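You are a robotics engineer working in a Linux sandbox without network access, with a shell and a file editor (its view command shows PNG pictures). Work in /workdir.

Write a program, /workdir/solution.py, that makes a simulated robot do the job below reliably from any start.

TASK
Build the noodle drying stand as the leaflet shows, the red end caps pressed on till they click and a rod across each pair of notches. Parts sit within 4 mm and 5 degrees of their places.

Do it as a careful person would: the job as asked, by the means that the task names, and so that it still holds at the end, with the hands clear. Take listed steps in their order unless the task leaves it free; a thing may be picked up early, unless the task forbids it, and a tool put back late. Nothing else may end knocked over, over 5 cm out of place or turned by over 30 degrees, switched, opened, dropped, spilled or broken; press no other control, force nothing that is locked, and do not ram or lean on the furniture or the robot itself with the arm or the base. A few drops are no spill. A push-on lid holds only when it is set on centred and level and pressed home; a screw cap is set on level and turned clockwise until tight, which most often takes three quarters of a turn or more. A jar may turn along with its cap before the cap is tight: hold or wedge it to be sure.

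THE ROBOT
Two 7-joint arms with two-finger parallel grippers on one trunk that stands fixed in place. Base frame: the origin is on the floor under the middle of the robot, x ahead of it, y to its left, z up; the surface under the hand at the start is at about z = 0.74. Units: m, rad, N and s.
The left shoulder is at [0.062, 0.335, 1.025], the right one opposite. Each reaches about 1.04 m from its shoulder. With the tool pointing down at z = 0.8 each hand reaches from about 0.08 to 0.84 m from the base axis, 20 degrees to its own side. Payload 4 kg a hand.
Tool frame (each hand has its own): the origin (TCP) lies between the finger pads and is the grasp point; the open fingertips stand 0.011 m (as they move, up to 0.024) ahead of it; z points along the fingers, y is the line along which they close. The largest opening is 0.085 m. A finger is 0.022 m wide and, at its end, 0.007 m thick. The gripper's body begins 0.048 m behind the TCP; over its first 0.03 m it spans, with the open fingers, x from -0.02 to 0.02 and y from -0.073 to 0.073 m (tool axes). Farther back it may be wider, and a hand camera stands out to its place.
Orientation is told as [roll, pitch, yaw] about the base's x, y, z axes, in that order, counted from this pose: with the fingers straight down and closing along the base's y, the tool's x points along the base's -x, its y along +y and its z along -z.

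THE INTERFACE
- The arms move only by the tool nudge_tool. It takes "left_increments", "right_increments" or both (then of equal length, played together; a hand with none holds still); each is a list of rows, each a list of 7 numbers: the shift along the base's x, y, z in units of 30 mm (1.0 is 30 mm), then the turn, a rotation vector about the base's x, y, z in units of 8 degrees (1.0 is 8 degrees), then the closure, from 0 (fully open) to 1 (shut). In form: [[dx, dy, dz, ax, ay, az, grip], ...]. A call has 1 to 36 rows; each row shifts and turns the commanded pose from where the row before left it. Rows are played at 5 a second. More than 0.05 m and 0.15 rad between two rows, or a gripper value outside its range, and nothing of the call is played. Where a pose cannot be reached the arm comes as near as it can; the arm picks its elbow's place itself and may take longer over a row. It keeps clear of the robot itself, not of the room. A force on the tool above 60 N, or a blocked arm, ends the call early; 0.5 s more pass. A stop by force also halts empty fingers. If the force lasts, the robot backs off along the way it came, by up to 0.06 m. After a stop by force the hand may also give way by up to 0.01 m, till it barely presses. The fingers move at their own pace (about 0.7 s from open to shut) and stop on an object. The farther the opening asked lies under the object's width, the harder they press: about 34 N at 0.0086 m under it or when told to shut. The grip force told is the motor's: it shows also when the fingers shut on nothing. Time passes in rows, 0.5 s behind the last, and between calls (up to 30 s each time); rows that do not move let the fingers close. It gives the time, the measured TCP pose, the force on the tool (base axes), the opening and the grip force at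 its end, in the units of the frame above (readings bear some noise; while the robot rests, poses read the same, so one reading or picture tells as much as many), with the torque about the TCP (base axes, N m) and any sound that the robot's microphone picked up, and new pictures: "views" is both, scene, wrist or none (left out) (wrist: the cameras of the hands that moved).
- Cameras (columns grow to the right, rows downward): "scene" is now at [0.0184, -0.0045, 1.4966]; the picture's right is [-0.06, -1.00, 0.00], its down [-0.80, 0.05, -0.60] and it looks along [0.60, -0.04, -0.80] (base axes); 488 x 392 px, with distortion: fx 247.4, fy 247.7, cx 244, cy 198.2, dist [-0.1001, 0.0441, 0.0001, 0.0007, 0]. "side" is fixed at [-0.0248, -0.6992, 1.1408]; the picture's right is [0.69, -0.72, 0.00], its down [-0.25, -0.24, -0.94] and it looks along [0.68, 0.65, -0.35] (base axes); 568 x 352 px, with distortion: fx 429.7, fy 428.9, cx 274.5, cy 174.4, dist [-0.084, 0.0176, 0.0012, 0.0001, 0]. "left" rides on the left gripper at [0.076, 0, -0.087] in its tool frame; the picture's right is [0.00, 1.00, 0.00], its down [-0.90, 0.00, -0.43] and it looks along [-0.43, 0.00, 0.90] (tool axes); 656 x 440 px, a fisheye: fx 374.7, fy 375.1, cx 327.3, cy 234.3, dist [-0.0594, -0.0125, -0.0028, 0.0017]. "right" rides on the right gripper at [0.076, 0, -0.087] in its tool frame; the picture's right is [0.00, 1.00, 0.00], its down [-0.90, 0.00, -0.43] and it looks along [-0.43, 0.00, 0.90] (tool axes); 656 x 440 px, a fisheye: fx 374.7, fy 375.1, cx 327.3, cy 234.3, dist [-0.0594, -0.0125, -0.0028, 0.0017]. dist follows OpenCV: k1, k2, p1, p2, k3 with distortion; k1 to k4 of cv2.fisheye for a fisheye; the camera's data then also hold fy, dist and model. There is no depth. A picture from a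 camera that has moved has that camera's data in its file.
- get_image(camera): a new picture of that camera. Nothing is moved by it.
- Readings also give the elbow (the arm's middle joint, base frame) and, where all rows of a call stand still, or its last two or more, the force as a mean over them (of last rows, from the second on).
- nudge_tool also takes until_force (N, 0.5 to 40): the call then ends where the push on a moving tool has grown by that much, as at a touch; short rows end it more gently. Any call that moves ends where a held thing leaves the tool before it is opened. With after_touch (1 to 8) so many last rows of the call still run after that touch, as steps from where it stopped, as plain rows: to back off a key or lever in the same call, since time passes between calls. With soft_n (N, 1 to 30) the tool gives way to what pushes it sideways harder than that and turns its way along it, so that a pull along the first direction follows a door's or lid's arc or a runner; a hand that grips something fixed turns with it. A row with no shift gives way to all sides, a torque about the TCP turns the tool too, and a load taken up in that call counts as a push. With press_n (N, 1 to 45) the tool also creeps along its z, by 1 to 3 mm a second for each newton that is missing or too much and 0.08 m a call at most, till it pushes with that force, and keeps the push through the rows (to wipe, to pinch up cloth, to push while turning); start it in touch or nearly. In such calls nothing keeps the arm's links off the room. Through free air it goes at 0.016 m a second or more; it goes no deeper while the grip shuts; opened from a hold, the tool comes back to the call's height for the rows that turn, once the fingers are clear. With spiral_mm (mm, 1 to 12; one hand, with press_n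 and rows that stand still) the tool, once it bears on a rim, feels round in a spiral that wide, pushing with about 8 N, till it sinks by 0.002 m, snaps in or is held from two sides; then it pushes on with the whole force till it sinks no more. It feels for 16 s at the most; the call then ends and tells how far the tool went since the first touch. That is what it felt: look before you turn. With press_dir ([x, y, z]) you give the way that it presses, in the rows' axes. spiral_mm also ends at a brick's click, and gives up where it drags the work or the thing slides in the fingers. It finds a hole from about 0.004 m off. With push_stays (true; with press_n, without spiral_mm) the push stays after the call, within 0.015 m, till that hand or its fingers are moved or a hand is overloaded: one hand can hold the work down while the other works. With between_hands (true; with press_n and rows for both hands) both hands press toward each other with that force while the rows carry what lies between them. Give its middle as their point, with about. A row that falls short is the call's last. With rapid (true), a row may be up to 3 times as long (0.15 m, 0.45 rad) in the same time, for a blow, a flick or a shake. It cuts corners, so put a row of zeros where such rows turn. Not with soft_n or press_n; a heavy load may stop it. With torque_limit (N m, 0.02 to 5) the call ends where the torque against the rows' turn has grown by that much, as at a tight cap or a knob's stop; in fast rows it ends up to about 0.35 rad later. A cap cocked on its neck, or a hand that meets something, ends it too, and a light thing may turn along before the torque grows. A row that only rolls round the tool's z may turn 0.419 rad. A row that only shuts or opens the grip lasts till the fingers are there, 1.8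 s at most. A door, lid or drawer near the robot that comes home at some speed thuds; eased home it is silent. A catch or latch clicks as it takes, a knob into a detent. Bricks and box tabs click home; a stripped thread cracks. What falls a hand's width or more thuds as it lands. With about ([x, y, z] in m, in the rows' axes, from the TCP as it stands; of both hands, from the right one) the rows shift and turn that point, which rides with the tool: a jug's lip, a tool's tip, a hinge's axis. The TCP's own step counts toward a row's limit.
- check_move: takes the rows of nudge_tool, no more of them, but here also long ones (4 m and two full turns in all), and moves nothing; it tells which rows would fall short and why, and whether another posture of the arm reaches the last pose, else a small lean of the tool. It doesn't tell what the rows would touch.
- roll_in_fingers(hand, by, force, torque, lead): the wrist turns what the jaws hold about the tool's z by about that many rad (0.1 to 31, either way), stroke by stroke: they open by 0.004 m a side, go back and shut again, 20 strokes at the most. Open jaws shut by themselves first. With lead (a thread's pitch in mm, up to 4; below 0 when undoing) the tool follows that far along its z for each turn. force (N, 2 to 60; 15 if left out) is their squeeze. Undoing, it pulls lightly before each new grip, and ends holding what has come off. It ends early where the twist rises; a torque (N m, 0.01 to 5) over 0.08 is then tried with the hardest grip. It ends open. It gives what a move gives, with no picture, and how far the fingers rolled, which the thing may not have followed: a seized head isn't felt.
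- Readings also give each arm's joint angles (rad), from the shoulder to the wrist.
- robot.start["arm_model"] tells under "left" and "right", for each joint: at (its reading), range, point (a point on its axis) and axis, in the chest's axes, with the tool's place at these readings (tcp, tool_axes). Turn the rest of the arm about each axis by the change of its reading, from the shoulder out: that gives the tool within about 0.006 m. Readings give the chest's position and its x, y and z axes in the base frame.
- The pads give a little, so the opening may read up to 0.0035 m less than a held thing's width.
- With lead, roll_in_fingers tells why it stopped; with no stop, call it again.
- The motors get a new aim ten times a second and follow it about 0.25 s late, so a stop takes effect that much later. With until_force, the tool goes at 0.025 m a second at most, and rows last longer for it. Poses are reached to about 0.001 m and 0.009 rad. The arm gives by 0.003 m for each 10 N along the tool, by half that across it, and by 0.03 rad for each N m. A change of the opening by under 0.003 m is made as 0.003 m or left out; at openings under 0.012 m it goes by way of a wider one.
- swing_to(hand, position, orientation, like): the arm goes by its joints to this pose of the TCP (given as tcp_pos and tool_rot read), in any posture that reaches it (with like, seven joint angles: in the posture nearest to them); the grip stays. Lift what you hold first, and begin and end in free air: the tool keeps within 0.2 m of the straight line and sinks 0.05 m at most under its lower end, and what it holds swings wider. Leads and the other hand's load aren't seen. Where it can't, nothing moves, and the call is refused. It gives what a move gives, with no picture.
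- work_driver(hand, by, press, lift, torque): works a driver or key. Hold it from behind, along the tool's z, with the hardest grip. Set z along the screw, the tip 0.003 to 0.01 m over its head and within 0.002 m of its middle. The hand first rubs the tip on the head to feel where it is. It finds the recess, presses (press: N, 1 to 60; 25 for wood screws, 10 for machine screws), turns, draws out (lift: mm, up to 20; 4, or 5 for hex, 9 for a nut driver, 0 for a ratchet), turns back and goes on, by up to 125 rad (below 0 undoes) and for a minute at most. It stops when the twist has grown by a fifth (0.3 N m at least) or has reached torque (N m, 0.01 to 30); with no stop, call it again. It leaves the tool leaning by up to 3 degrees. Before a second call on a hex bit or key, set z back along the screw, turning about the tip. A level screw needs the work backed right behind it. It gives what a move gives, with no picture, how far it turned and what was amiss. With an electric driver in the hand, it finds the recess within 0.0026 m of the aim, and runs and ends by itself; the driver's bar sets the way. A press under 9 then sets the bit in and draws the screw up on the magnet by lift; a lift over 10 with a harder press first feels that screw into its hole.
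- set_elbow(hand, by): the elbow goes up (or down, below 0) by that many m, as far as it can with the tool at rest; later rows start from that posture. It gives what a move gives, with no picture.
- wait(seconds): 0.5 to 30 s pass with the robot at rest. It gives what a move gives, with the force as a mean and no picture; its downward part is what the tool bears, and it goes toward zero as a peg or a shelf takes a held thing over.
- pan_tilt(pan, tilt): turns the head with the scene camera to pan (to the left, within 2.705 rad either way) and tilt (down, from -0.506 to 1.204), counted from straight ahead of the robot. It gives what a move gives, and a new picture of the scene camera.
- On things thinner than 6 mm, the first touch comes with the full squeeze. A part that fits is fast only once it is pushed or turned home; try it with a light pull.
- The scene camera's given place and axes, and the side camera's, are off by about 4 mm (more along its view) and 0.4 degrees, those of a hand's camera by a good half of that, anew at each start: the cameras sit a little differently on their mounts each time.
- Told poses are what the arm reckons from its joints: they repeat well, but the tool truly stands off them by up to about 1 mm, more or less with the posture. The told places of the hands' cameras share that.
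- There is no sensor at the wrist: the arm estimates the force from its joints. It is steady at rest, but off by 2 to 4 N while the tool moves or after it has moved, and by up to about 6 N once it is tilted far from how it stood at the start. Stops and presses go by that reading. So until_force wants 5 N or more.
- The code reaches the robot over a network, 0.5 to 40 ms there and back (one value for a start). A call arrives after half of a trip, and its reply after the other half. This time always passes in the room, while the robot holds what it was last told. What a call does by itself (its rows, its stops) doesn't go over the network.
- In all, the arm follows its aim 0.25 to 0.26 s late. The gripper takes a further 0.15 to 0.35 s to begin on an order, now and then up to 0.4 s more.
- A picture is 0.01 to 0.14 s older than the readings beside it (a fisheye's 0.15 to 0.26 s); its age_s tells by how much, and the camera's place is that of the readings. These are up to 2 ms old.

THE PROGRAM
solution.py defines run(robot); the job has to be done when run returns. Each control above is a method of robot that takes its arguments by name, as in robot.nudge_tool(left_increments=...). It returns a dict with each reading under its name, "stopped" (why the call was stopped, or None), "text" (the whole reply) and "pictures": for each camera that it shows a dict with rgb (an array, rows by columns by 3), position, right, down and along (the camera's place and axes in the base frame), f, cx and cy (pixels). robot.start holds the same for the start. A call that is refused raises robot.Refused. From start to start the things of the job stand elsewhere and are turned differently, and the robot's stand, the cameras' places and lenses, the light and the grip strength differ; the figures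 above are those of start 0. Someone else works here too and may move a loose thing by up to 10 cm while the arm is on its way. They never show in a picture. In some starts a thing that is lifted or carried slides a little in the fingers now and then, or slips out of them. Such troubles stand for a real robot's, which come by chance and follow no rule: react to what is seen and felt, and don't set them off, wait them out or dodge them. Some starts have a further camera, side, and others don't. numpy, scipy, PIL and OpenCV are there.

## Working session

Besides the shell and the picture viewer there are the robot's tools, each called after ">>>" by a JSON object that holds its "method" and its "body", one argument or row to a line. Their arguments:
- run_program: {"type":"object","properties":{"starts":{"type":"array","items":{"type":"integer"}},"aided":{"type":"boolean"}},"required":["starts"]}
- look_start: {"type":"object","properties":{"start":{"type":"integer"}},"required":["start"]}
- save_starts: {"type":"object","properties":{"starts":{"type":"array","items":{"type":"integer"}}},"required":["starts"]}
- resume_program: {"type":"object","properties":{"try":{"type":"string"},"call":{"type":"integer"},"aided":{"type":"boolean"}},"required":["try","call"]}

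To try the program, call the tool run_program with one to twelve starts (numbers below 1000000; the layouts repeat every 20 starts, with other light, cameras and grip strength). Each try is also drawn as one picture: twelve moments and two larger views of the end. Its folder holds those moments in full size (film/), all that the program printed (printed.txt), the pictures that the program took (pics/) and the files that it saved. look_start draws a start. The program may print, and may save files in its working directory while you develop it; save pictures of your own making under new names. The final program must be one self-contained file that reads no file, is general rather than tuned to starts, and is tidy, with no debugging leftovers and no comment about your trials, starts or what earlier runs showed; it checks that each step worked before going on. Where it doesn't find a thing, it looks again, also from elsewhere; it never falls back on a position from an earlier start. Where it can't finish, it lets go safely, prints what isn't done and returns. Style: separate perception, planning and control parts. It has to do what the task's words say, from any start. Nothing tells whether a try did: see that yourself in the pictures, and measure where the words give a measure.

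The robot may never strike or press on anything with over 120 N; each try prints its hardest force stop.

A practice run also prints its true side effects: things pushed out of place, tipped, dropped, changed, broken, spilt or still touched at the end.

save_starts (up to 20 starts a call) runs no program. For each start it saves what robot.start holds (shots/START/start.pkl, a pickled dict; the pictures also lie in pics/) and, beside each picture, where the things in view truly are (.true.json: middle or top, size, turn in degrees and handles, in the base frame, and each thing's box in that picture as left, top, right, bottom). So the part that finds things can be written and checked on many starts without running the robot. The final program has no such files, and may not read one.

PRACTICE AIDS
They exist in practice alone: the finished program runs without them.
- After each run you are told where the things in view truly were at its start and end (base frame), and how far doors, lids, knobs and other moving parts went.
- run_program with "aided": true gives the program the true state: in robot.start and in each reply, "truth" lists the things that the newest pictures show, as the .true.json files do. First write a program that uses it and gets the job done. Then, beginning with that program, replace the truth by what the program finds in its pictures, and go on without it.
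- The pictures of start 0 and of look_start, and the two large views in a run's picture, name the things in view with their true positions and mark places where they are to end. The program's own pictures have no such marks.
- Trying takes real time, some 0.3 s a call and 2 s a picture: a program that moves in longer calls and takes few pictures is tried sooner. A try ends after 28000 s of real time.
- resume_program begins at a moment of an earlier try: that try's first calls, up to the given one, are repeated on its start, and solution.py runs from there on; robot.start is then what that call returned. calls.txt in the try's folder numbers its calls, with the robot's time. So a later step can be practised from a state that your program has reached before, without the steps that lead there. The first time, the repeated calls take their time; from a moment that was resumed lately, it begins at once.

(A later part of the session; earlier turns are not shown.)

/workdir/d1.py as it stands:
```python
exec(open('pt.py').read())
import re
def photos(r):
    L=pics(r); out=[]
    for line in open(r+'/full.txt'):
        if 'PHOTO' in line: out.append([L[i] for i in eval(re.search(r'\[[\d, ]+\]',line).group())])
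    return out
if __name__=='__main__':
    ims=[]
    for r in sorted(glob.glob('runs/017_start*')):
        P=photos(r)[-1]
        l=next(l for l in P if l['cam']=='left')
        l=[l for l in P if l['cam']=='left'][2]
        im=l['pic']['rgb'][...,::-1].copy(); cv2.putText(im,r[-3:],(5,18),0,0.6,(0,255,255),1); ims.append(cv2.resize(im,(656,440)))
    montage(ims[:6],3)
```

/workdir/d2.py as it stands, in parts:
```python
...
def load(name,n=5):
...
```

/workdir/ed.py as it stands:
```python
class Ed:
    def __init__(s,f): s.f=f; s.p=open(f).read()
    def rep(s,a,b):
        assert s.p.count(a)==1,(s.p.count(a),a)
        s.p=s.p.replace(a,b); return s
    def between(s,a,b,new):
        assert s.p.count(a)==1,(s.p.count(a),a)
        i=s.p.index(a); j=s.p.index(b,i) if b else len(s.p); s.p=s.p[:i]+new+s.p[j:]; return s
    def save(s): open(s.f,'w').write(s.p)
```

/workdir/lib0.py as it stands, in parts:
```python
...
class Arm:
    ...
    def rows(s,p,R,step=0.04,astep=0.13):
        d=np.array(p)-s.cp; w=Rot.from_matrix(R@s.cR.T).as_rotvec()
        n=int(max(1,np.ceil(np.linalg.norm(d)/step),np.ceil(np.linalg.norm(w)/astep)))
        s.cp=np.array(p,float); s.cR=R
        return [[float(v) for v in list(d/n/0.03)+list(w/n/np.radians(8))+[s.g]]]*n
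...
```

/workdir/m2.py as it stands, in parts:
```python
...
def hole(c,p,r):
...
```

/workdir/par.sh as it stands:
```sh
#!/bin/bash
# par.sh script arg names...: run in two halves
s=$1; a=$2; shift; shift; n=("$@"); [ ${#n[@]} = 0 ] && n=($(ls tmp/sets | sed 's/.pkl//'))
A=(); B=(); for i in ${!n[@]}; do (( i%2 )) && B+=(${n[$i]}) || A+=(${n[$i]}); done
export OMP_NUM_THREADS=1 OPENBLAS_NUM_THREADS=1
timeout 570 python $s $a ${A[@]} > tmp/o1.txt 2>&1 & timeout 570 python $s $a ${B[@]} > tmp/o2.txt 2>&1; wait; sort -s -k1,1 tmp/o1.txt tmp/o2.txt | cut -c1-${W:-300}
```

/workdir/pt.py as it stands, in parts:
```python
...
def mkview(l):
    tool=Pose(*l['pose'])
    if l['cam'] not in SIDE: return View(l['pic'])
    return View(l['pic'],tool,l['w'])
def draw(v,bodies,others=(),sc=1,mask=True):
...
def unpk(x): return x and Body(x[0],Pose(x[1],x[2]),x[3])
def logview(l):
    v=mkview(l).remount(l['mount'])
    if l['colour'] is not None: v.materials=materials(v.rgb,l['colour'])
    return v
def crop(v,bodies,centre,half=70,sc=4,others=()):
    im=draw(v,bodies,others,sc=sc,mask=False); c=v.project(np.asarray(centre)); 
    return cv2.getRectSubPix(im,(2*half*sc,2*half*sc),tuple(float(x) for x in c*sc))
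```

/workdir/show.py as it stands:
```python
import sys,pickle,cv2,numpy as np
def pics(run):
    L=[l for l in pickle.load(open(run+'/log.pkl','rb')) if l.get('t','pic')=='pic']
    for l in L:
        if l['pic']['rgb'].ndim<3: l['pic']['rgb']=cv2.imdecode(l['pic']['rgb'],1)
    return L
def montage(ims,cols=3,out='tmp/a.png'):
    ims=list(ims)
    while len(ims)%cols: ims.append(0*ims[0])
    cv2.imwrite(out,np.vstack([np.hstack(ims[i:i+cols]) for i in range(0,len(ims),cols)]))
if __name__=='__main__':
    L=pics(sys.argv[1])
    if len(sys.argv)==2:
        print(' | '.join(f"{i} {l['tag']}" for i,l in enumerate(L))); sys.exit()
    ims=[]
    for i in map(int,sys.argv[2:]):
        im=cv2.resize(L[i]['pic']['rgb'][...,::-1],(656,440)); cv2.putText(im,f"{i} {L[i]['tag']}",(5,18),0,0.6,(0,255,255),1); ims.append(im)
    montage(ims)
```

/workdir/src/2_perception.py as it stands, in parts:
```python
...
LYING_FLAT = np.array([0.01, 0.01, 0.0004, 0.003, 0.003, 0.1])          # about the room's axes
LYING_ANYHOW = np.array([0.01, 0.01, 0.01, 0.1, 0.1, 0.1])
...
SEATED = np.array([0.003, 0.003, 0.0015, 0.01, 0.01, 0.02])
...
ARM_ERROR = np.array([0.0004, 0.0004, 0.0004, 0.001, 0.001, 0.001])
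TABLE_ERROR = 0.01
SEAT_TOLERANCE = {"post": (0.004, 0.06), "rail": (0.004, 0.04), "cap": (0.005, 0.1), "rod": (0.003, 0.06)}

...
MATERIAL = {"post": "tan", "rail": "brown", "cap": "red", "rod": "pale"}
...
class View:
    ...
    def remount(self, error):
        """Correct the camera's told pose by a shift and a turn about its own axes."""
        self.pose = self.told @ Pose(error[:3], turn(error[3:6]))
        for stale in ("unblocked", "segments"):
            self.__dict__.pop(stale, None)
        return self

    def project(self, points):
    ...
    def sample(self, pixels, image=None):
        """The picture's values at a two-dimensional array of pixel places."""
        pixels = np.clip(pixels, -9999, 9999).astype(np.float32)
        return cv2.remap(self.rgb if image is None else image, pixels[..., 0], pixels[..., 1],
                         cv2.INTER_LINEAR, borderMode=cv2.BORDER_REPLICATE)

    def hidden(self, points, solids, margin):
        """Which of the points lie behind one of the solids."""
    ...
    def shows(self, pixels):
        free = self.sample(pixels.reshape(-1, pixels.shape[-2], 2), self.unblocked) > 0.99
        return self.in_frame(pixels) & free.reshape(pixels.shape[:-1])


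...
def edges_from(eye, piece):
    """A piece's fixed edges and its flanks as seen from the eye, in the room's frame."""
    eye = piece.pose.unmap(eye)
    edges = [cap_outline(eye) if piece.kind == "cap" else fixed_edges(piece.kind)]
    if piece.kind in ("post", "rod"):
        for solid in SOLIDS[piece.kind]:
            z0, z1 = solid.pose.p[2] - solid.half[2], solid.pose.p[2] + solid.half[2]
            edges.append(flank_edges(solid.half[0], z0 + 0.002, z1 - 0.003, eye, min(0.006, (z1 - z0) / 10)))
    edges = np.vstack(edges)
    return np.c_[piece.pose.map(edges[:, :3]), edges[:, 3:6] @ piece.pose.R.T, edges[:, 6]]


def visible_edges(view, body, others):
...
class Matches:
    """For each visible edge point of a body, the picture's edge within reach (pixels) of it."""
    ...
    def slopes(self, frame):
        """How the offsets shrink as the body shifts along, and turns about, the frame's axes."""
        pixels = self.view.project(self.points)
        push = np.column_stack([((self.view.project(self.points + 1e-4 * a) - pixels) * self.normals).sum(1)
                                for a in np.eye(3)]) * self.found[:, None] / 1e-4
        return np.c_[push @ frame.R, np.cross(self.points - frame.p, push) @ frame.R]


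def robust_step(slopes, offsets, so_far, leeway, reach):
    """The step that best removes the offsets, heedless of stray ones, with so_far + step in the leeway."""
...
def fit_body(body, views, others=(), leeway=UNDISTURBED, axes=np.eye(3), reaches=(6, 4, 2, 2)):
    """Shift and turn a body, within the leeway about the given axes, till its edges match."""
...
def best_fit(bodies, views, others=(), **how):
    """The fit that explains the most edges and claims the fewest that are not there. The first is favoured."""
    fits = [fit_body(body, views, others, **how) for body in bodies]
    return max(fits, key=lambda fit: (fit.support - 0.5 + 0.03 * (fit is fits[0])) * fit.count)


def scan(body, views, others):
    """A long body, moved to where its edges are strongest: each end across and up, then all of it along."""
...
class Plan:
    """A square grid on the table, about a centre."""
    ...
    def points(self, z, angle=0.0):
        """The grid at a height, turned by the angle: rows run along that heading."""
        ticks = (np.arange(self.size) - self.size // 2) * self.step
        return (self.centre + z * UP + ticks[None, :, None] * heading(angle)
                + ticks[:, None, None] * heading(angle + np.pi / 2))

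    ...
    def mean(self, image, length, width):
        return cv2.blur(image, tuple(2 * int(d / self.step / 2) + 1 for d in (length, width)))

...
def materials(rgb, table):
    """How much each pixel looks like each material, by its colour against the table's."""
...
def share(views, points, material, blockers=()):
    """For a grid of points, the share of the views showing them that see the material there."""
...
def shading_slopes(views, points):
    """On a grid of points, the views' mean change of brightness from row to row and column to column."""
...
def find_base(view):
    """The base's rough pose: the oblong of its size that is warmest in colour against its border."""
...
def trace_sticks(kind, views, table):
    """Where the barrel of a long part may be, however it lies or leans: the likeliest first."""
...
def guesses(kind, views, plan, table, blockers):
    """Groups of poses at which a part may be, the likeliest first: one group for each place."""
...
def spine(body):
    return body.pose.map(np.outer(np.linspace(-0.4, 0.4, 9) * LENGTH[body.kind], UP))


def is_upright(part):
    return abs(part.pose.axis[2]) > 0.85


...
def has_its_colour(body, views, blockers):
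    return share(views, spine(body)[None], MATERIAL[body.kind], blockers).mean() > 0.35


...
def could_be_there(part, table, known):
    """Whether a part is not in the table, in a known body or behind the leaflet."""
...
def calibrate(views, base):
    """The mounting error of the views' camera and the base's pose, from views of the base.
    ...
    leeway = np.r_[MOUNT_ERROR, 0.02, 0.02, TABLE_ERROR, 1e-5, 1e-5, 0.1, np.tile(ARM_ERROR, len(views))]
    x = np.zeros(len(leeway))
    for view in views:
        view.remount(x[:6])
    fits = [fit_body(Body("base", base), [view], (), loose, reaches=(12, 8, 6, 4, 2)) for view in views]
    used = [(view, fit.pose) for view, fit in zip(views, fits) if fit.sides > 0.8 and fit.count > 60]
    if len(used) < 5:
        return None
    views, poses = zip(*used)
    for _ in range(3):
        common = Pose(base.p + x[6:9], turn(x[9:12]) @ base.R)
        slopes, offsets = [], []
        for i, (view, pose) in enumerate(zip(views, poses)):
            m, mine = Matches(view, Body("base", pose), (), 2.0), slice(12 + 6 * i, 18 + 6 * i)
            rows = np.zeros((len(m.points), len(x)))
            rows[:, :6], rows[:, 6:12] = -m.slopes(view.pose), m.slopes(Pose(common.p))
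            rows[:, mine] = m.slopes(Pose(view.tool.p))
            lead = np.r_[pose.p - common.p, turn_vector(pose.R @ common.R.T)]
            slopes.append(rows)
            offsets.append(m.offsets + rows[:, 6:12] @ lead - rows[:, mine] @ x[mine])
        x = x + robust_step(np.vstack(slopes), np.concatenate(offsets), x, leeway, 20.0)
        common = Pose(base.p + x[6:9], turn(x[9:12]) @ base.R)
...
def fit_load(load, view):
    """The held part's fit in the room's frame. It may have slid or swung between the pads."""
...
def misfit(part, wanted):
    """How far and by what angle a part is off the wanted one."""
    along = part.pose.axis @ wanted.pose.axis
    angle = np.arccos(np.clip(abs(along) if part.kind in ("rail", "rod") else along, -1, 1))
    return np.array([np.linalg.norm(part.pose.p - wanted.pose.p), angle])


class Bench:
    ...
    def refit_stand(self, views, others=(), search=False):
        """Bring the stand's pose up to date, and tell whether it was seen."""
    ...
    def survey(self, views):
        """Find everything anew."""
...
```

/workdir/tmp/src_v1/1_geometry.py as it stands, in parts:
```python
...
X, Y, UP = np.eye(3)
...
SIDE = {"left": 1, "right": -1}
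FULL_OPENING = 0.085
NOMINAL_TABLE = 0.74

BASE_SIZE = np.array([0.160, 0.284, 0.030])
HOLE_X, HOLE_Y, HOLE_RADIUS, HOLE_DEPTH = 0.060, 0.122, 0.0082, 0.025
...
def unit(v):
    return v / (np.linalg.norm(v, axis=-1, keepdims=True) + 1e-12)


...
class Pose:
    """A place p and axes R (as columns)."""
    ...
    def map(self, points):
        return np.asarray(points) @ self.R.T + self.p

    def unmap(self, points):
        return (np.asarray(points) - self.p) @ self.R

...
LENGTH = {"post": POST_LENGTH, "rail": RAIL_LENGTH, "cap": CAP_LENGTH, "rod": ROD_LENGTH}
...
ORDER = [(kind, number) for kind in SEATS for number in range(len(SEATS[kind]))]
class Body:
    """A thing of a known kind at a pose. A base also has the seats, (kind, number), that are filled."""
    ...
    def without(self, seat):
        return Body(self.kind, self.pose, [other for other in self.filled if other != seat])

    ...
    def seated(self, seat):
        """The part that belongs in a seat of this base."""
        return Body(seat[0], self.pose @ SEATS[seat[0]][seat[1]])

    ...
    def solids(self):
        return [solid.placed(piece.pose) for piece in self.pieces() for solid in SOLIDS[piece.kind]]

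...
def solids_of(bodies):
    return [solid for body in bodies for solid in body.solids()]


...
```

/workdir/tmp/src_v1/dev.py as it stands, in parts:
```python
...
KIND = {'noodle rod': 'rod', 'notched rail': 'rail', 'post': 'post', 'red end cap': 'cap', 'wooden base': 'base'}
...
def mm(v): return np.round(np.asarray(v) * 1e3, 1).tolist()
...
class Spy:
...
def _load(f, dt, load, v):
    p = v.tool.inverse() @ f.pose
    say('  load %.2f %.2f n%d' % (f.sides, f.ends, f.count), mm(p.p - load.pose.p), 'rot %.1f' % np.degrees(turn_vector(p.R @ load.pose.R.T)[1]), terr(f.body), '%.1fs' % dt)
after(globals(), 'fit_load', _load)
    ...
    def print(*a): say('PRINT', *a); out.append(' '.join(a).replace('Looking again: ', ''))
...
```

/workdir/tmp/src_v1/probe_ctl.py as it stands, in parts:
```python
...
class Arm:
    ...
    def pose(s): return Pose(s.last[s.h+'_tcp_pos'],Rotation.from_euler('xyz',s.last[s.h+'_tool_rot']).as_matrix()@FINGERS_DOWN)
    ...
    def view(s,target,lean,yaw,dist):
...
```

```bash
cd /workdir && python - <<'E'
from ed import Ed
e=Ed('src/2_perception.py')
e.between("def share(","def shading_slopes(",'''def share(views, points, material, blockers=()):
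    """For a grid of points, the share of the views showing them that see the material there."""
    pixels = [view.project(points) for view in views]
    shown = np.array([view.shows(p) for view, p in zip(views, pixels)])
    seen = shown * np.array([view.sample(p, view.materials[material]) for view, p in zip(views, pixels)])
    if blockers:
        where = seen.sum(0) > 1
        shown[:, where] &= ~np.array([view.hidden(points[where], blockers, 0) for view in views])
    return ((shown * seen).sum(0) / np.maximum(shown.sum(0), 2)).astype(np.float32)


''').save()
E
cat > d5.py <<'E'
# margins of true and false fits: every candidate is tried
exec(open('d2.py').read().split("if __name__=='__main__':\n    for name")[0])
for name in sys.argv[2:]:
    B,V,T=load(name,int(sys.argv[1])); B.survey(V); rec=[]
    plan=Plan(B.stand.pose.p+0.05*Y,0.55,0.002)
    for kind in ('rod','post'):
        known=[b for b in B.bodies() if b.kind!=kind and (kind=='post' or b.kind!='post')]; sol=solids_of(known); TT=[t for t in T if KIND[t['name']]==kind]
        if not any(s[0]==kind for s in ORDER if s not in B.stand.filled): continue
        for n,poses in enumerate(guesses(kind,V,plan,B.table,sol)):
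            bodies=[Body(kind,p) for p in poses]
            if not could_be_there(bodies[0],B.table-0.01,known) or not has_its_colour(bodies[0],V,sol): continue
            if not is_upright(bodies[0]): bodies+=[scan(b,V,sol) for b in bodies]
            f=best_fit(bodies,V,sol,leeway=LYING_ANYHOW,reaches=(6,4,2,2))
            if f.support>0.5 and could_be_there(f.body,B.table,known):
                d=min(np.linalg.norm(f.pose.p-t['centre']) for t in TT)
                rec.append((kind,n,f.pose.p,f.pose.R,d,f.sides,f.ends,f.count,float(share(V,spine(f.body)[None],MATERIAL[kind],sol).mean())))
    pickle.dump((rec,[(b.kind,b.pose.p,b.pose.R,b.filled) for b in B.bodies()]),open('tmp/rec_%s_%s.pkl'%(name,sys.argv[1]),'wb'))
E
./par.sh d5.py 5 d302a d302b d304b d309a d317b d306c d311c n100_2 n101_0 n6_14 d317a d304a; cat > d6.py <<'E'
import pickle,glob,numpy as np,sys
for f in sorted(glob.glob('tmp/rec_*_%s.pkl'%sys.argv[1])):
    rec,_=pickle.load(open(f,'rb')); s=f[8:-6]
    for kind in ('rod','post'):
        R=[r for r in rec if r[0]==kind]; tr={}
        for r in R:
            k=tuple(np.round(r[2]/0.012)); 
            if r[4]<0.005 and not any(np.linalg.norm(r[2]-q[2])<0.008 and q[5]*.6+q[6]*.4>r[5]*.6+r[6]*.4 for q in R if q[4]<0.005): tr[k]=r
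        fa=[r for r in R if r[4]>0.005 and not any(np.linalg.norm(np.cross(r[2]-q[2],q[3][:,2]))<0.006 and abs((r[2]-q[2])@q[3][:,2])<0.1 for q in tr.values())]
        sup=lambda r:r[5]*.6+r[6]*.4; fm=lambda r:'%d/%d/c%d/n%d'%(r[5]*100,r[6]*100,r[8]*100,r[7])
        if R: s+=' | %s T%d '%(kind,len(tr))+' '.join(fm(r) for r in sorted(tr.values(),key=sup)[:2])+' F '+' '.join(fm(r) for r in sorted(fa,key=sup)[::-1][:2])
    print(s)
E
python d6.py 5
```

```text
d302a | rod T6 78/90/c99/n528 79/90/c98/n458 F  | post T2 65/38/c94/n456 80/73/c100/n719 F 51/62/c91/n359
d302b | rod T6 70/94/c85/n475 80/87/c98/n360 F  | post T2 73/44/c94/n454 81/76/c99/n717 F 57/59/c87/n443 56/59/c87/n444
d304a | rod T6 72/60/c99/n458 73/62/c99/n598 F  | post T4 74/67/c96/n471 82/67/c99/n623 F 75/55/c83/n328 65/53/c60/n494
d304b | rod T3 77/62/c97/n579 77/67/c97/n599 F 81/75/c91/n461 79/76/c91/n461 | post T4 69/66/c99/n548 75/61/c97/n473 F 79/39/c2/n668 50/58/c98/n538
d306c | rod T6 64/83/c99/n575 86/68/c91/n583 F 93/34/c93/n575 83/41/c79/n579 | post T4 84/61/c91/n485 80/68/c99/n590 F 57/64/c67/n428 72/37/c45/n361
d309a | rod T6 71/88/c66/n593 74/85/c96/n576 F  | post T3 67/54/c96/n503 70/62/c100/n760 F 69/51/c52/n489 54/50/c41/n452
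d311c | rod T6 66/59/c61/n261 66/71/c97/n633 F 
d317a | rod T6 83/82/c94/n403 81/84/c96/n593 F 80/53/c37/n573 80/31/c40/n570 | post T1 65/67/c64/n614 F 71/54/c66/n461 66/30/c100/n435
d317b | rod T6 60/65/c97/n504 81/84/c94/n596 F  | post T1 55/68/c72/n549 F 54/74/c73/n340 66/35/c99/n446
n100_2 | rod T5 83/71/c78/n523 82/83/c70/n451 F 73/75/c56/n564
n101_0 | rod T6 83/88/c99/n607 84/92/c98/n567 F  | post T4 65/52/c95/n488 86/52/c99/n473 F 52/49/c40/n422
n6_14 | rod T6 74/71/c93/n463 77/72/c90/n455 F  | post T1 77/66/c100/n418 F 66/51/c94/n411 62/40/c86/n572
```

```bash
cd /workdir && python - <<'E'
from ed import Ed
Ed('src/2_perception.py').rep('''    edges = np.vstack(edges)
    return np.c_[piece.pose.map(edges[:, :3]), edges[:, 3:6] @ piece.pose.R.T, edges[:, 6]]
''','''    edges = np.vstack(edges)
    edges = np.c_[piece.pose.map(edges[:, :3]), edges[:, 3:6] @ piece.pose.R.T, edges[:, 6]]
    return edges[edges[:, 2] > RACK_TOP] if piece.kind == "post" and is_upright(piece) else edges
''').save()
Ed('src/1_geometry.py').rep("NOMINAL_TABLE = 0.74\n","NOMINAL_TABLE = 0.74\nRACK_TOP = NOMINAL_TABLE + 0.032    # a standing post is hidden up to here by its rack or by the base\n").save()
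exec(open('d2.py').read().split("if __name__=='__main__':\n    for name")[0])
B,V,T=load('n103_4'); B.refit_stand(V)
for n in range(6):
    seat=('rod',n); w=B.stand.seated(seat); f=fit_body(w,V,B.stand.without(seat).solids(),SEATED); t=min(T,key=lambda t:np.linalg.norm(w.pose.p-t['centre']))
    print(seat,'%.2f %.2f n%d'%(f.sides,f.ends,f.count),mm(f.pose.p-w.pose.p),np.round(misfit(f.body,w),4),'true',mm(t['centre']-w.pose.p))
print([ (np.round(p.p,3).tolist()) for p in trace_sticks('rod',V,B.table)])
B.survey(V); ims=[draw(v,B.bodies()) for v in V]
B,V,T=load('d304b'); B.survey(V)
montage([ims[1],ims[3],ims[4],draw(V[1],B.bodies()),draw(V[3],B.bodies()),draw(V[4],B.bodies())],3)
E
```

```text
('rod', 0) 0.71 0.71 n304 [-0.7, 0.6, -0.1] [0.0009 0.0054] true [-0.5, 0.2, 1.8]
('rod', 1) 0.67 0.73 n283 [1.8, 0.8, -0.1] [0.002  0.0117] true [1.8, -0.7, 1.8]
('rod', 2) 0.64 0.64 n233 [1.7, -0.3, 2.6] [0.0031 0.003 ] true [0.1, 0.3, 1.9]
('rod', 3) 0.61 0.49 n264 [0.3, 0.5, 1.0] [0.0011 0.0076] true [-0.7, -0.6, 2.0]
('rod', 4) 0.68 0.76 n280 [0.1, -1.0, -1.3] [0.0017 0.0068] true [0.6, -0.5, 2.0]
('rod', 5) 0.21 0.18 n302 [1.8, 0.3, -1.2] [0.0022 0.0133] true [2.9, -36.4, 2.1]
[[0.428, -0.14, 0.844], [0.422, -0.046, 0.804], [0.437, -0.121, 0.824], [0.467, -0.117, 0.827], [0.466, -0.187, 0.869], [0.435, -0.147, 0.85], [0.468, -0.046, 0.808], [0.487, -0.184, 0.865], [0.422, -0.024, 0.785], [0.488, -0.13, 0.851], [0.424, -0.148, 0.837], [0.412, -0.034, 0.793], [0.413, -0.038, 0.798], [0.516, -0.181, 0.862], [0.469, -0.039, 0.799], [0.409, -0.021, 0.782], [0.486, -0.135, 0.859], [0.435, -0.098, 0.852], [0.491, -0.092, 0.866], [0.449, -0.098, 0.86], [0.463, -0.203, 0.791], [0.526, -0.298, 0.808], [0.51, -0.185, 0.871], [0.412, -0.171, 0.818], [0.516, 0.023, 0.798], [0.482, -0.204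, 0.917], [0.518, 0.025, 0.797], [0.44, -0.087, 0.841], [0.434, -0.091, 0.844], [0.466, -0.062, 0.909], [0.482, -0.204, 0.911], [0.448, -0.206, 0.789], [0.431, -0.198, 0.846], [0.525, -0.094, 0.858], [0.482, -0.169, 0.917], [0.459, -0.137, 0.908], [0.475, -0.06, 0.919], [0.501, -0.138, 0.867]]
```

View /workdir/tmp/a.png

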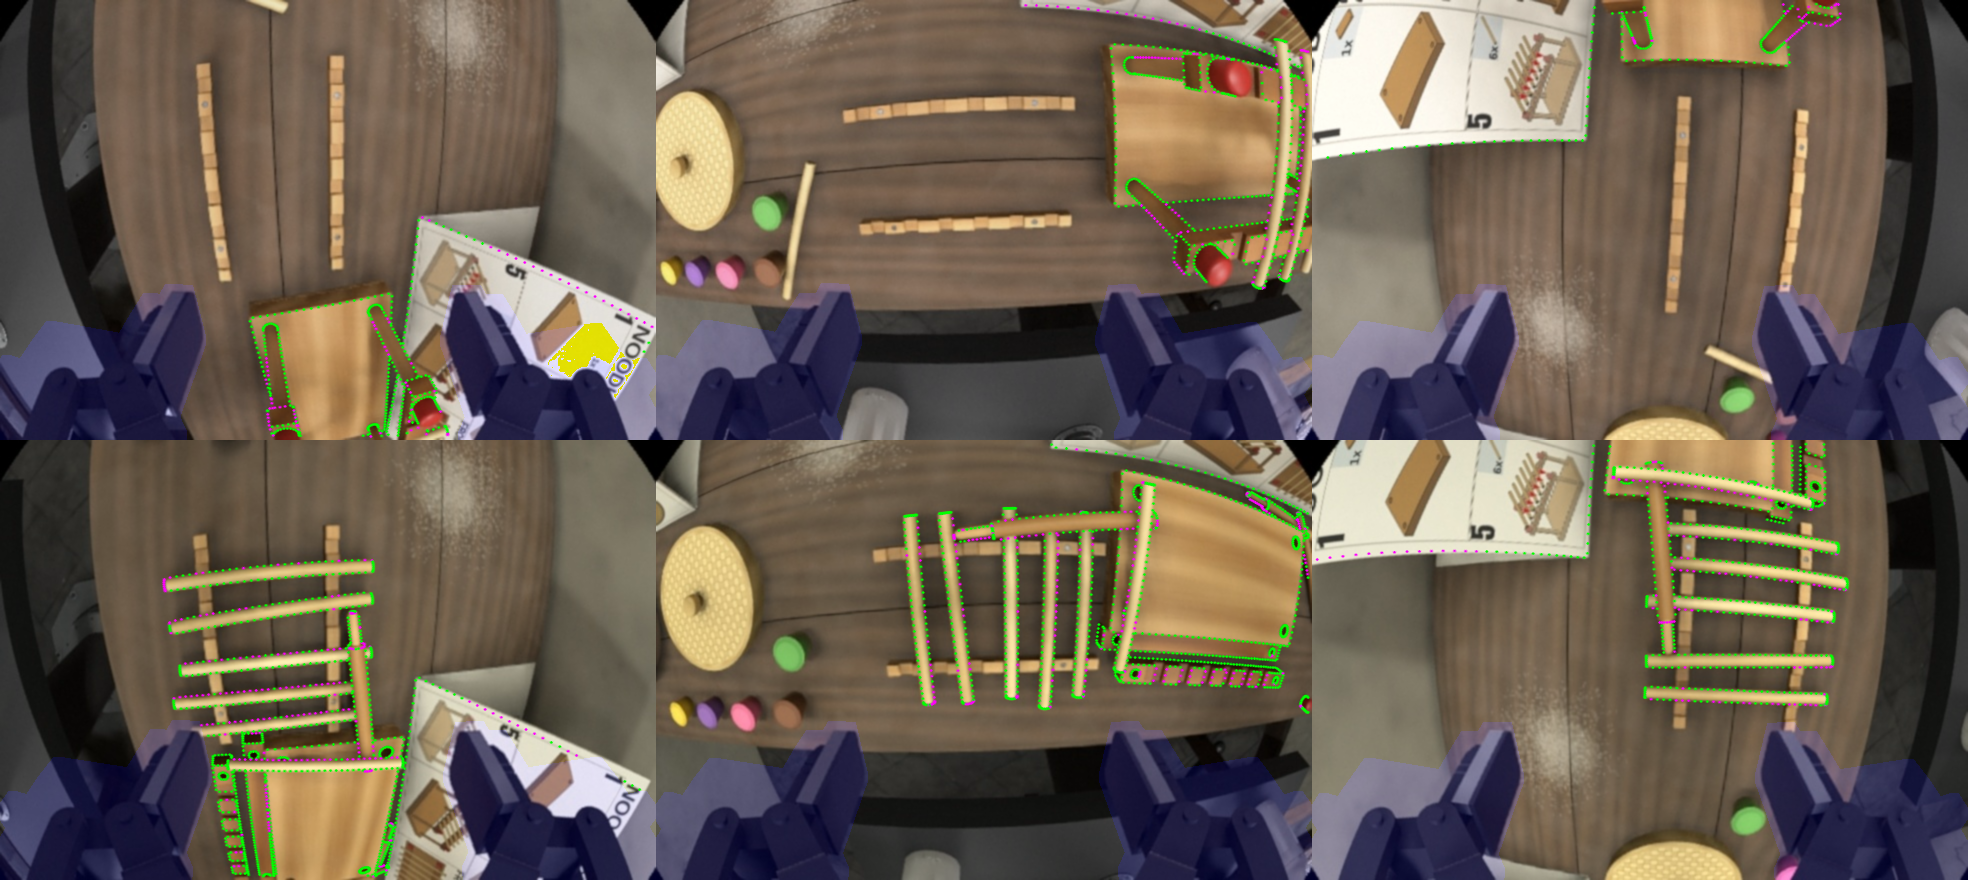

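```bash
cd /workdir && for r in runs/01[2357]_start*; do [ -f $r/full.txt ] && echo ${r#runs/} $(grep CAM $r/full.txt | sed 's/.*CAM \(\[[^]]*\]\) terr \(\[[^]]*\]\).*/\2/' | tr -d ' ' | head -2) miss $(grep -c "lower False" $r/full.txt); done | paste - - 
```

```text
013_start6 [0.7,-0.1,-0.9] [0.2,0.1,-1.0] miss 2	013_start8 [0.1,0.1,-1.3] [-1.1,-0.1,0.2] miss 5
015_start100 [1.1,0.4,-2.8] [0.3,0.5,-1.2] miss 0	015_start101 [0.6,-0.7,-0.6] [0.9,0.1,-1.6] miss 4
015_start102 [-0.2,-1.1,-1.5] [0.0,-0.1,-1.9] miss 6	015_start103 [-0.0,0.0,-3.5] [0.0,-0.1,-0.5] miss 0
015_start105 [-0.7,1.4,0.6] [0.5,1.2,-0.4] miss 1	015_start107 [-0.5,-1.1,-1.6] [-0.4,-0.8,-0.2] miss 6
015_start109 [0.4,-0.1,-0.8] [1.1,-0.4,-1.3] miss 2	017_start300 [0.3,0.5,-1.8] [0.3,0.6,-1.0] miss 0
017_start302 [0.4,-0.6,-0.5] [-0.1,0.1,-3.0] miss 0	017_start304 [-0.5,0.1,-1.9] [-0.6,-0.4,-1.3] miss 0
017_start306 [-0.4,-0.3,-0.8] [0.0,-0.5,0.0] miss 0	017_start309 [-0.4,-0.1,-0.8] [0.1,0.7,-1.5] miss 0
017_start311 [0.4,-0.3,-1.5] [0.4,0.6,-1.8] miss 0	017_start313 [0.4,-0.7,-1.0] [1.1,-1.4,-0.5] miss 0
017_start317 [-0.2,0.6,-1.3] [-0.1,0.8,-1.1] miss 0	
```

```bash
cd /workdir && cat > c1.py <<'E'
exec(open('pt.py').read())
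import pickle,os
def calsets():
    if not os.path.exists('tmp/cal.pkl'):
        out=[]
        for r in sorted(glob.glob('runs/01[57]_start*')):
            if not os.path.exists(r+'/log.pkl'): continue
            L=[l for l in pickle.load(open(r+'/log.pkl','rb')) if l['colour'] is None]
            for h in SIDE:
                P=[l for l in L if l['cam']==h]; t=next(t for l in P for t in l['truth'] or [] if t['name']=='wooden base')
                out.append((r[-3:]+h[0],P,t))
        pickle.dump(out,open('tmp/cal.pkl','wb'))
    return pickle.load(open('tmp/cal.pkl','rb'))
def views_of(P):
    V=[]
    for l in P:
        l=dict(l); l['pic']=dict(l['pic']); l['pic']['rgb']=cv2.imdecode(l['pic']['rgb'],1); V.append(mkview(l))
    return V
if __name__=='__main__':
    R=[]
    for name,P,t in calsets():
        V=views_of(P); b=fit_body(Body('base',find_base(V[0])),V[:1],(),LYING_FLAT,reaches=(12,8,6,4,2)).pose
        x,f=calibrate(V,b); rows=[];off=[]
        for v in V:
            v.remount(x); g=fit_body(Body('base',f),[v],reaches=(4,2))
            if g.sides<0.8 or g.count<60: continue
            m=Matches(v,g.body,(),2.0); q=g.pose.unmap(m.points); px=v.project(m.points)
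            def sl(d): return ((v.project(g.pose.map(q+1e-4*d))-px)*m.normals).sum(1)*m.found/1e-4
            ex=(~m.ends)&(np.abs(q[:,0])>0.0799); ey=(~m.ends)&~ex; hole=m.ends
            c=np.sign(q)*(HOLE_X,HOLE_Y,0); rad=unit((q-c)*(1,1,0))
            S=np.c_[sl(np.sign(q)*X*ex[:,None]),sl(np.sign(q)*Y*ey[:,None]),sl(rad*hole[:,None]),m.slopes(Pose(g.pose.p))]
            rows.append(robust_step(S,m.offsets,np.zeros(9),np.r_[0.002,0.002,0.002,0.004,0.004,0.004,0.01,0.01,0.03],2.0)[:3])
        R.append(np.r_[np.median(rows,0),f.p[2]-0.755,x[2]])
    R=np.array(R)*1e3; print('grow x, y, hole r, z err, mount z'); print(R.mean(0).round(2),R.std(0).round(2)); print(np.corrcoef(R.T)[3].round(2))
E
time python c1.py
```

```text
grow x, y, hole r, z err, mount z
[ 0.04  0.04 -0.22 -1.24  0.86] [0.06 0.06 0.07 0.86 2.17]
[-0.31 -0.23  0.26  1.   -0.35]
real	0m11.621s
user	0m18.063s
sys	0m0.116s
```

```bash
cd /workdir && python - <<'E'
from ed import Ed
e=Ed('src/2_perception.py')
e.rep("TABLE_ERROR = 0.01\n","TABLE_ERROR, TABLE_AS_TOLD = 0.01, 0.0003       # the latter once the table is seen to be about as high as told\n")
e.rep('''    views, poses = zip(*used)
    for _ in range(3):
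''','''    views, poses = zip(*used)
    base = Pose((*base.p[:2], NOMINAL_TABLE + BASE_SIZE[2] / 2), base.R)
    for attempt in range(4):
        if attempt == 2 and abs(x[8]) < 0.005:
            leeway[8] = TABLE_AS_TOLD
''').save()
E
python c1.py; grep -n -E "PICK|load |lower|refit_stand|lined|PRINT|until|press_n" runs/015_start107/full.txt | sed -n 1,60p | cut -c1-150
```

```text
grow x, y, hole r, z err, mount z
[ 0.04  0.04 -0.22 -0.21 -0.06] [0.06 0.06 0.07 0.14 2.03]
[-0.29 -0.24  0.26  1.   -0.06]
24:  70.2 c44   refit_stand base 1.00 1.00 n1446 [0.0, 0.1, -0.9] rot 0.0 
29:  70.2 c44 PICK right post [0.503, -0.387, 0.831] [-0.0, 0.0, 1.0] at [0.503, -0.387, 0.885] lean [-0.0, -0.0] yaw -2.6 out [-0.0, 0.0, 0.05] q [-0
35:  97.4 c54   load 0.92 0.85 n97 [0.1, 0.5, -0.0] rot -0.2 terr [-0.7, -0.4, -0.1] tilt 0 0.0s
36:  97.4 c54   refit_stand base 0.98 0.95 n91 [-0.1, -0.4, 0.4] rot 0.3 terr [-0.4, -1.1, -0.7] tilt 0
37:  97.4 c54   lined up at [0.53, 0.029, 0.888] lean [-0.01, -0.0] yaw -2.6
39: 101.3 c56   lower True off [-0.2, 0.7, 1.0]
41: 103.8 c59   refit_stand base 0.98 0.91 n191 [0.3, 0.5, 1.0] rot 0.5 terr [-0.1, -0.6, 0.3] tilt 0
46: 103.8 c59 PICK right post [0.448, -0.387, 0.831] [-0.0, 0.0, 1.0] at [0.448, -0.387, 0.885] lean [-0.0, -0.0] yaw -2.6 out [-0.0, 0.0, 0.05] q [0.
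52: 120.6 c68   load 0.88 0.82 n97 [0.2, 0.2, -0.1] rot 0.0 terr [-0.3, -0.8, 0.3] tilt 0 0.0s
53: 120.6 c68   refit_stand base 0.91 0.97 n217 [-0.4, -0.5, 0.3] rot 0.2 terr [-0.5, -1.1, 0.6] tilt 0
54: 120.6 c68   lined up at [0.411, 0.022, 0.89] lean [0.0, -0.0] yaw -2.6
56: 124.7 c70   lower True off [-0.3, 0.4, -1.0]
58: 127.6 c73   refit_stand base 0.91 0.85 n313 [0.2, 0.1, -0.5] rot 0.1 terr [-0.2, -1.0, 0.1] tilt 0
63: 127.6 c73 PICK right post [0.558, -0.387, 0.831] [-0.0, 0.0, 1.0] at [0.558, -0.387, 0.885] lean [-0.0, -0.0] yaw -2.6 out [-0.0, 0.0, 0.05] q [0.
69: 143.3 c82   load 0.89 0.88 n100 [-0.3, 0.3, -0.1] rot -0.1 terr [-0.2, -0.4, 0.3] tilt 0 0.0s
70: 143.3 c82   refit_stand base 0.95 0.96 n152 [-0.4, 0.1, -0.1] rot 0.1 terr [-0.6, -0.9, -0.0] tilt 0
71: 143.3 c82   lined up at [0.543, -0.215, 0.89] lean [0.0, 0.0] yaw -2.6
73: 147.9 c84   lower True off [-0.6, 1.0, 0.2]
75: 150.3 c87   refit_stand base 0.98 0.89 n264 [0.7, 0.6, 0.2] rot 0.2 terr [0.1, -0.3, 0.2] tilt 0
80: 150.3 c87 PICK right post [0.392, -0.387, 0.831] [0.0, 0.0, 1.0] at [0.392, -0.387, 0.885] lean [-0.0, -0.0] yaw -2.6 out [-0.0, 0.0, 0.05] q [0.3
86: 165.1 c96   load 0.92 0.82 n97 [0.8, 0.6, -0.1] rot 1.0 terr [0.1, 0.0, -0.7] tilt 0 0.0s
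87: 165.1 c96   refit_stand base 0.91 0.96 n161 [-0.2, -0.9, -0.2] rot 0.2 terr [-0.1, -1.2, 0.0] tilt 0
88: 165.1 c96   lined up at [0.423, -0.222, 0.89] lean [-0.01, 0.02] yaw -2.6
90: 167.7 c98   lower False off [-0.4, 0.5, 24.6]
92: 169.6 c101   load 0.86 0.64 n99 [0.2, -0.2, 0.0] rot -0.1 terr [1.4, -0.2, -1.0] tilt 2 0.0s
93: 169.6 c101   refit_stand base 0.94 0.94 n160 [-0.1, 0.5, -0.3] rot 0.1 terr [-0.2, -0.7, -0.3] tilt 0
94: 169.6 c101   lined up at [0.423, -0.221, 0.889] lean [-0.01, 0.02] yaw -2.6
96: 172.3 c103   lower False off [1.0, -0.2, 24.7]
98: 174.1 c106   load 0.85 0.64 n99 [0.1, 0.3, 0.0] rot -0.3 terr [1.3, -0.1, -0.2] tilt 2 0.0s
99: 174.1 c106   refit_stand base 0.95 0.97 n161 [-0.3, 0.0, 0.2] rot 0.1 terr [-0.5, -0.7, -0.2] tilt 0
100: 174.1 c106   lined up at [0.422, -0.222, 0.889] lean [-0.0, 0.01] yaw -2.6
102: 176.9 c108   lower False off [-3.2, -1.5, 24.8]
104: 178.7 c111   load 0.82 0.56 n101 [-0.4, -0.1, 0.0] rot -0.2 terr [1.4, 0.4, -1.1] tilt 2 0.0s
105: 178.7 c111   refit_stand base 0.94 0.95 n164 [0.4, -0.0, -0.1] rot 0.0 terr [-0.0, -0.7, -0.3] tilt 0
106: 178.7 c111   lined up at [0.423, -0.222, 0.889] lean [-0.0, 0.01] yaw -2.6
108: 181.5 c113   lower False off [2.2, 1.5, 24.2]
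110: 183.3 c116   load 0.68 0.54 n103 [0.9, -0.0, 0.0] rot -0.0 terr [2.4, 0.4, -1.2] tilt 3 0.0s
111: 183.3 c116   refit_stand base 0.92 0.97 n163 [-0.1, 0.1, -0.1] rot 0.0 terr [-0.2, -0.6, -0.3] tilt 0
112: 183.3 c116   lined up at [0.422, -0.222, 0.889] lean [-0.0, 0.01] yaw -2.6
114: 186.0 c118   lower False off [-4.7, -2.4, 24.8]
116: 187.8 c121   load 0.94 0.73 n103 [-3.1, 0.0, -1.0] rot -3.1 terr [0.2, -1.2, -0.3] tilt 3 0.6s
117: 187.8 c121   refit_stand base 0.94 0.93 n168 [0.2, -0.3, -0.1] rot 0.0 terr [0.0, -0.9, -0.5] tilt 0
119: 189.4 c123   load 0.91 0.77 n103 [-0.2, -0.1, -0.1] rot -0.0 terr [-0.3, -0.6, 0.6] tilt 1 0.0s
120: 189.4 c123   refit_stand base 0.94 0.95 n173 [-0.3, 0.0, 0.2] rot 0.1 terr [-0.3, -0.9, -0.3] tilt 0
121: 189.4 c123   lined up at [0.423, -0.222, 0.888] lean [0.02, -0.04] yaw -2.6
123: 192.1 c125   lower False off [3.1, 2.5, 25.5]
124: 193.0 c126 PRINT Looking again: a post does not go into its seat.
137: 244.7 c153   refit_stand base 0.97 0.93 n2634 [0.0, 0.2, -0.2] rot 0.3 
145: 244.7 c153 PICK right post [0.393, -0.387, 0.831] [0.0, 0.0, 1.0] at [0.393, -0.387, 0.885] lean [0.0, 0.0] yaw -1.6 out [0.0, -0.0, 0.05] q [-0.
151: 274.1 c164   load 0.95 0.87 n103 [0.1, 0.3, -0.1] rot 0.0 terr [0.7, -0.9, 0.1] tilt 0 0.0s
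152: 274.1 c164   refit_stand base 0.83 0.84 n164 [0.1, 0.6, 0.9] rot 0.2 terr [-0.2, -0.0, 0.5] tilt 0
153: 274.1 c164   lined up at [0.423, -0.221, 0.891] lean [-0.0, -0.0] yaw -1.5
155: 277.9 c166   lower True off [0.0, -0.3, -1.0]
157: 280.4 c169   refit_stand base 0.88 0.86 n258 [0.0, -0.4, -0.4] rot 0.1 terr [-0.1, -0.4, 0.1] tilt 0
162: 280.4 c169 PICK right rail [0.355, -0.084, 0.75] [0.043, 0.999, 0.0] at [0.355, -0.084, 0.768] lean [0.0, 0.0] yaw -1.6 out [0.0, -0.0, 0.05] q [
168: 295.2 c179   load 0.93 0.55 n54 [0.2, 0.3, -0.0] rot 0.2 terr [-0.2, 1.3, -0.4] tilt 1 0.0s
169: 295.2 c179   refit_stand base 0.97 0.96 n146 [-0.5, -0.3, 0.1] rot 0.2 terr [-0.6, -0.7, 0.2] tilt 0
170: 295.2 c179   lined up at [0.536, -0.094, 0.923] lean [-0.0, 0.0] yaw -1.5
172: 299.7 c181   lower True off [0.4, -0.2, 0.0]
174: 302.1 c184   refit_stand base 0.94 0.75 n301 [0.5, -0.1, 0.4] rot 0.1 terr [-0.1, -0.8, 0.6] tilt 0
```

```bash
cd /workdir && cat > v9.py <<'E'
# v9.py run idx...: the held part's fit, zoomed on its far end
exec(open('pt.py').read())
L=pics(sys.argv[1]); ims=[]
for i in map(int,sys.argv[2:]):
    l=L[i]; v=logview(l); b=unpk(l['load']); f=fit_load(b,v); tip=f.pose.map(-LENGTH[b.kind]/2*UP*(b.kind=='post')*0.9)
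    h=36 if b.kind=='post' else 80; sc=320//2//h*1 if b.kind!='post' else 5
    ims.append(cv2.resize(crop(v,[f.body],tip,h,sc+1),(400,400)))
montage(ims,4)
E
grep -n -B1 "load " runs/015_start107/full.txt | grep look | sed -n 1,11p | awk '{printf "%s ", $5}'; python v9.py runs/015_start107 21 27 30 31 32 33 34 35
```

```text
21 24 27 30 31 32 33 34 35 36 48 
```

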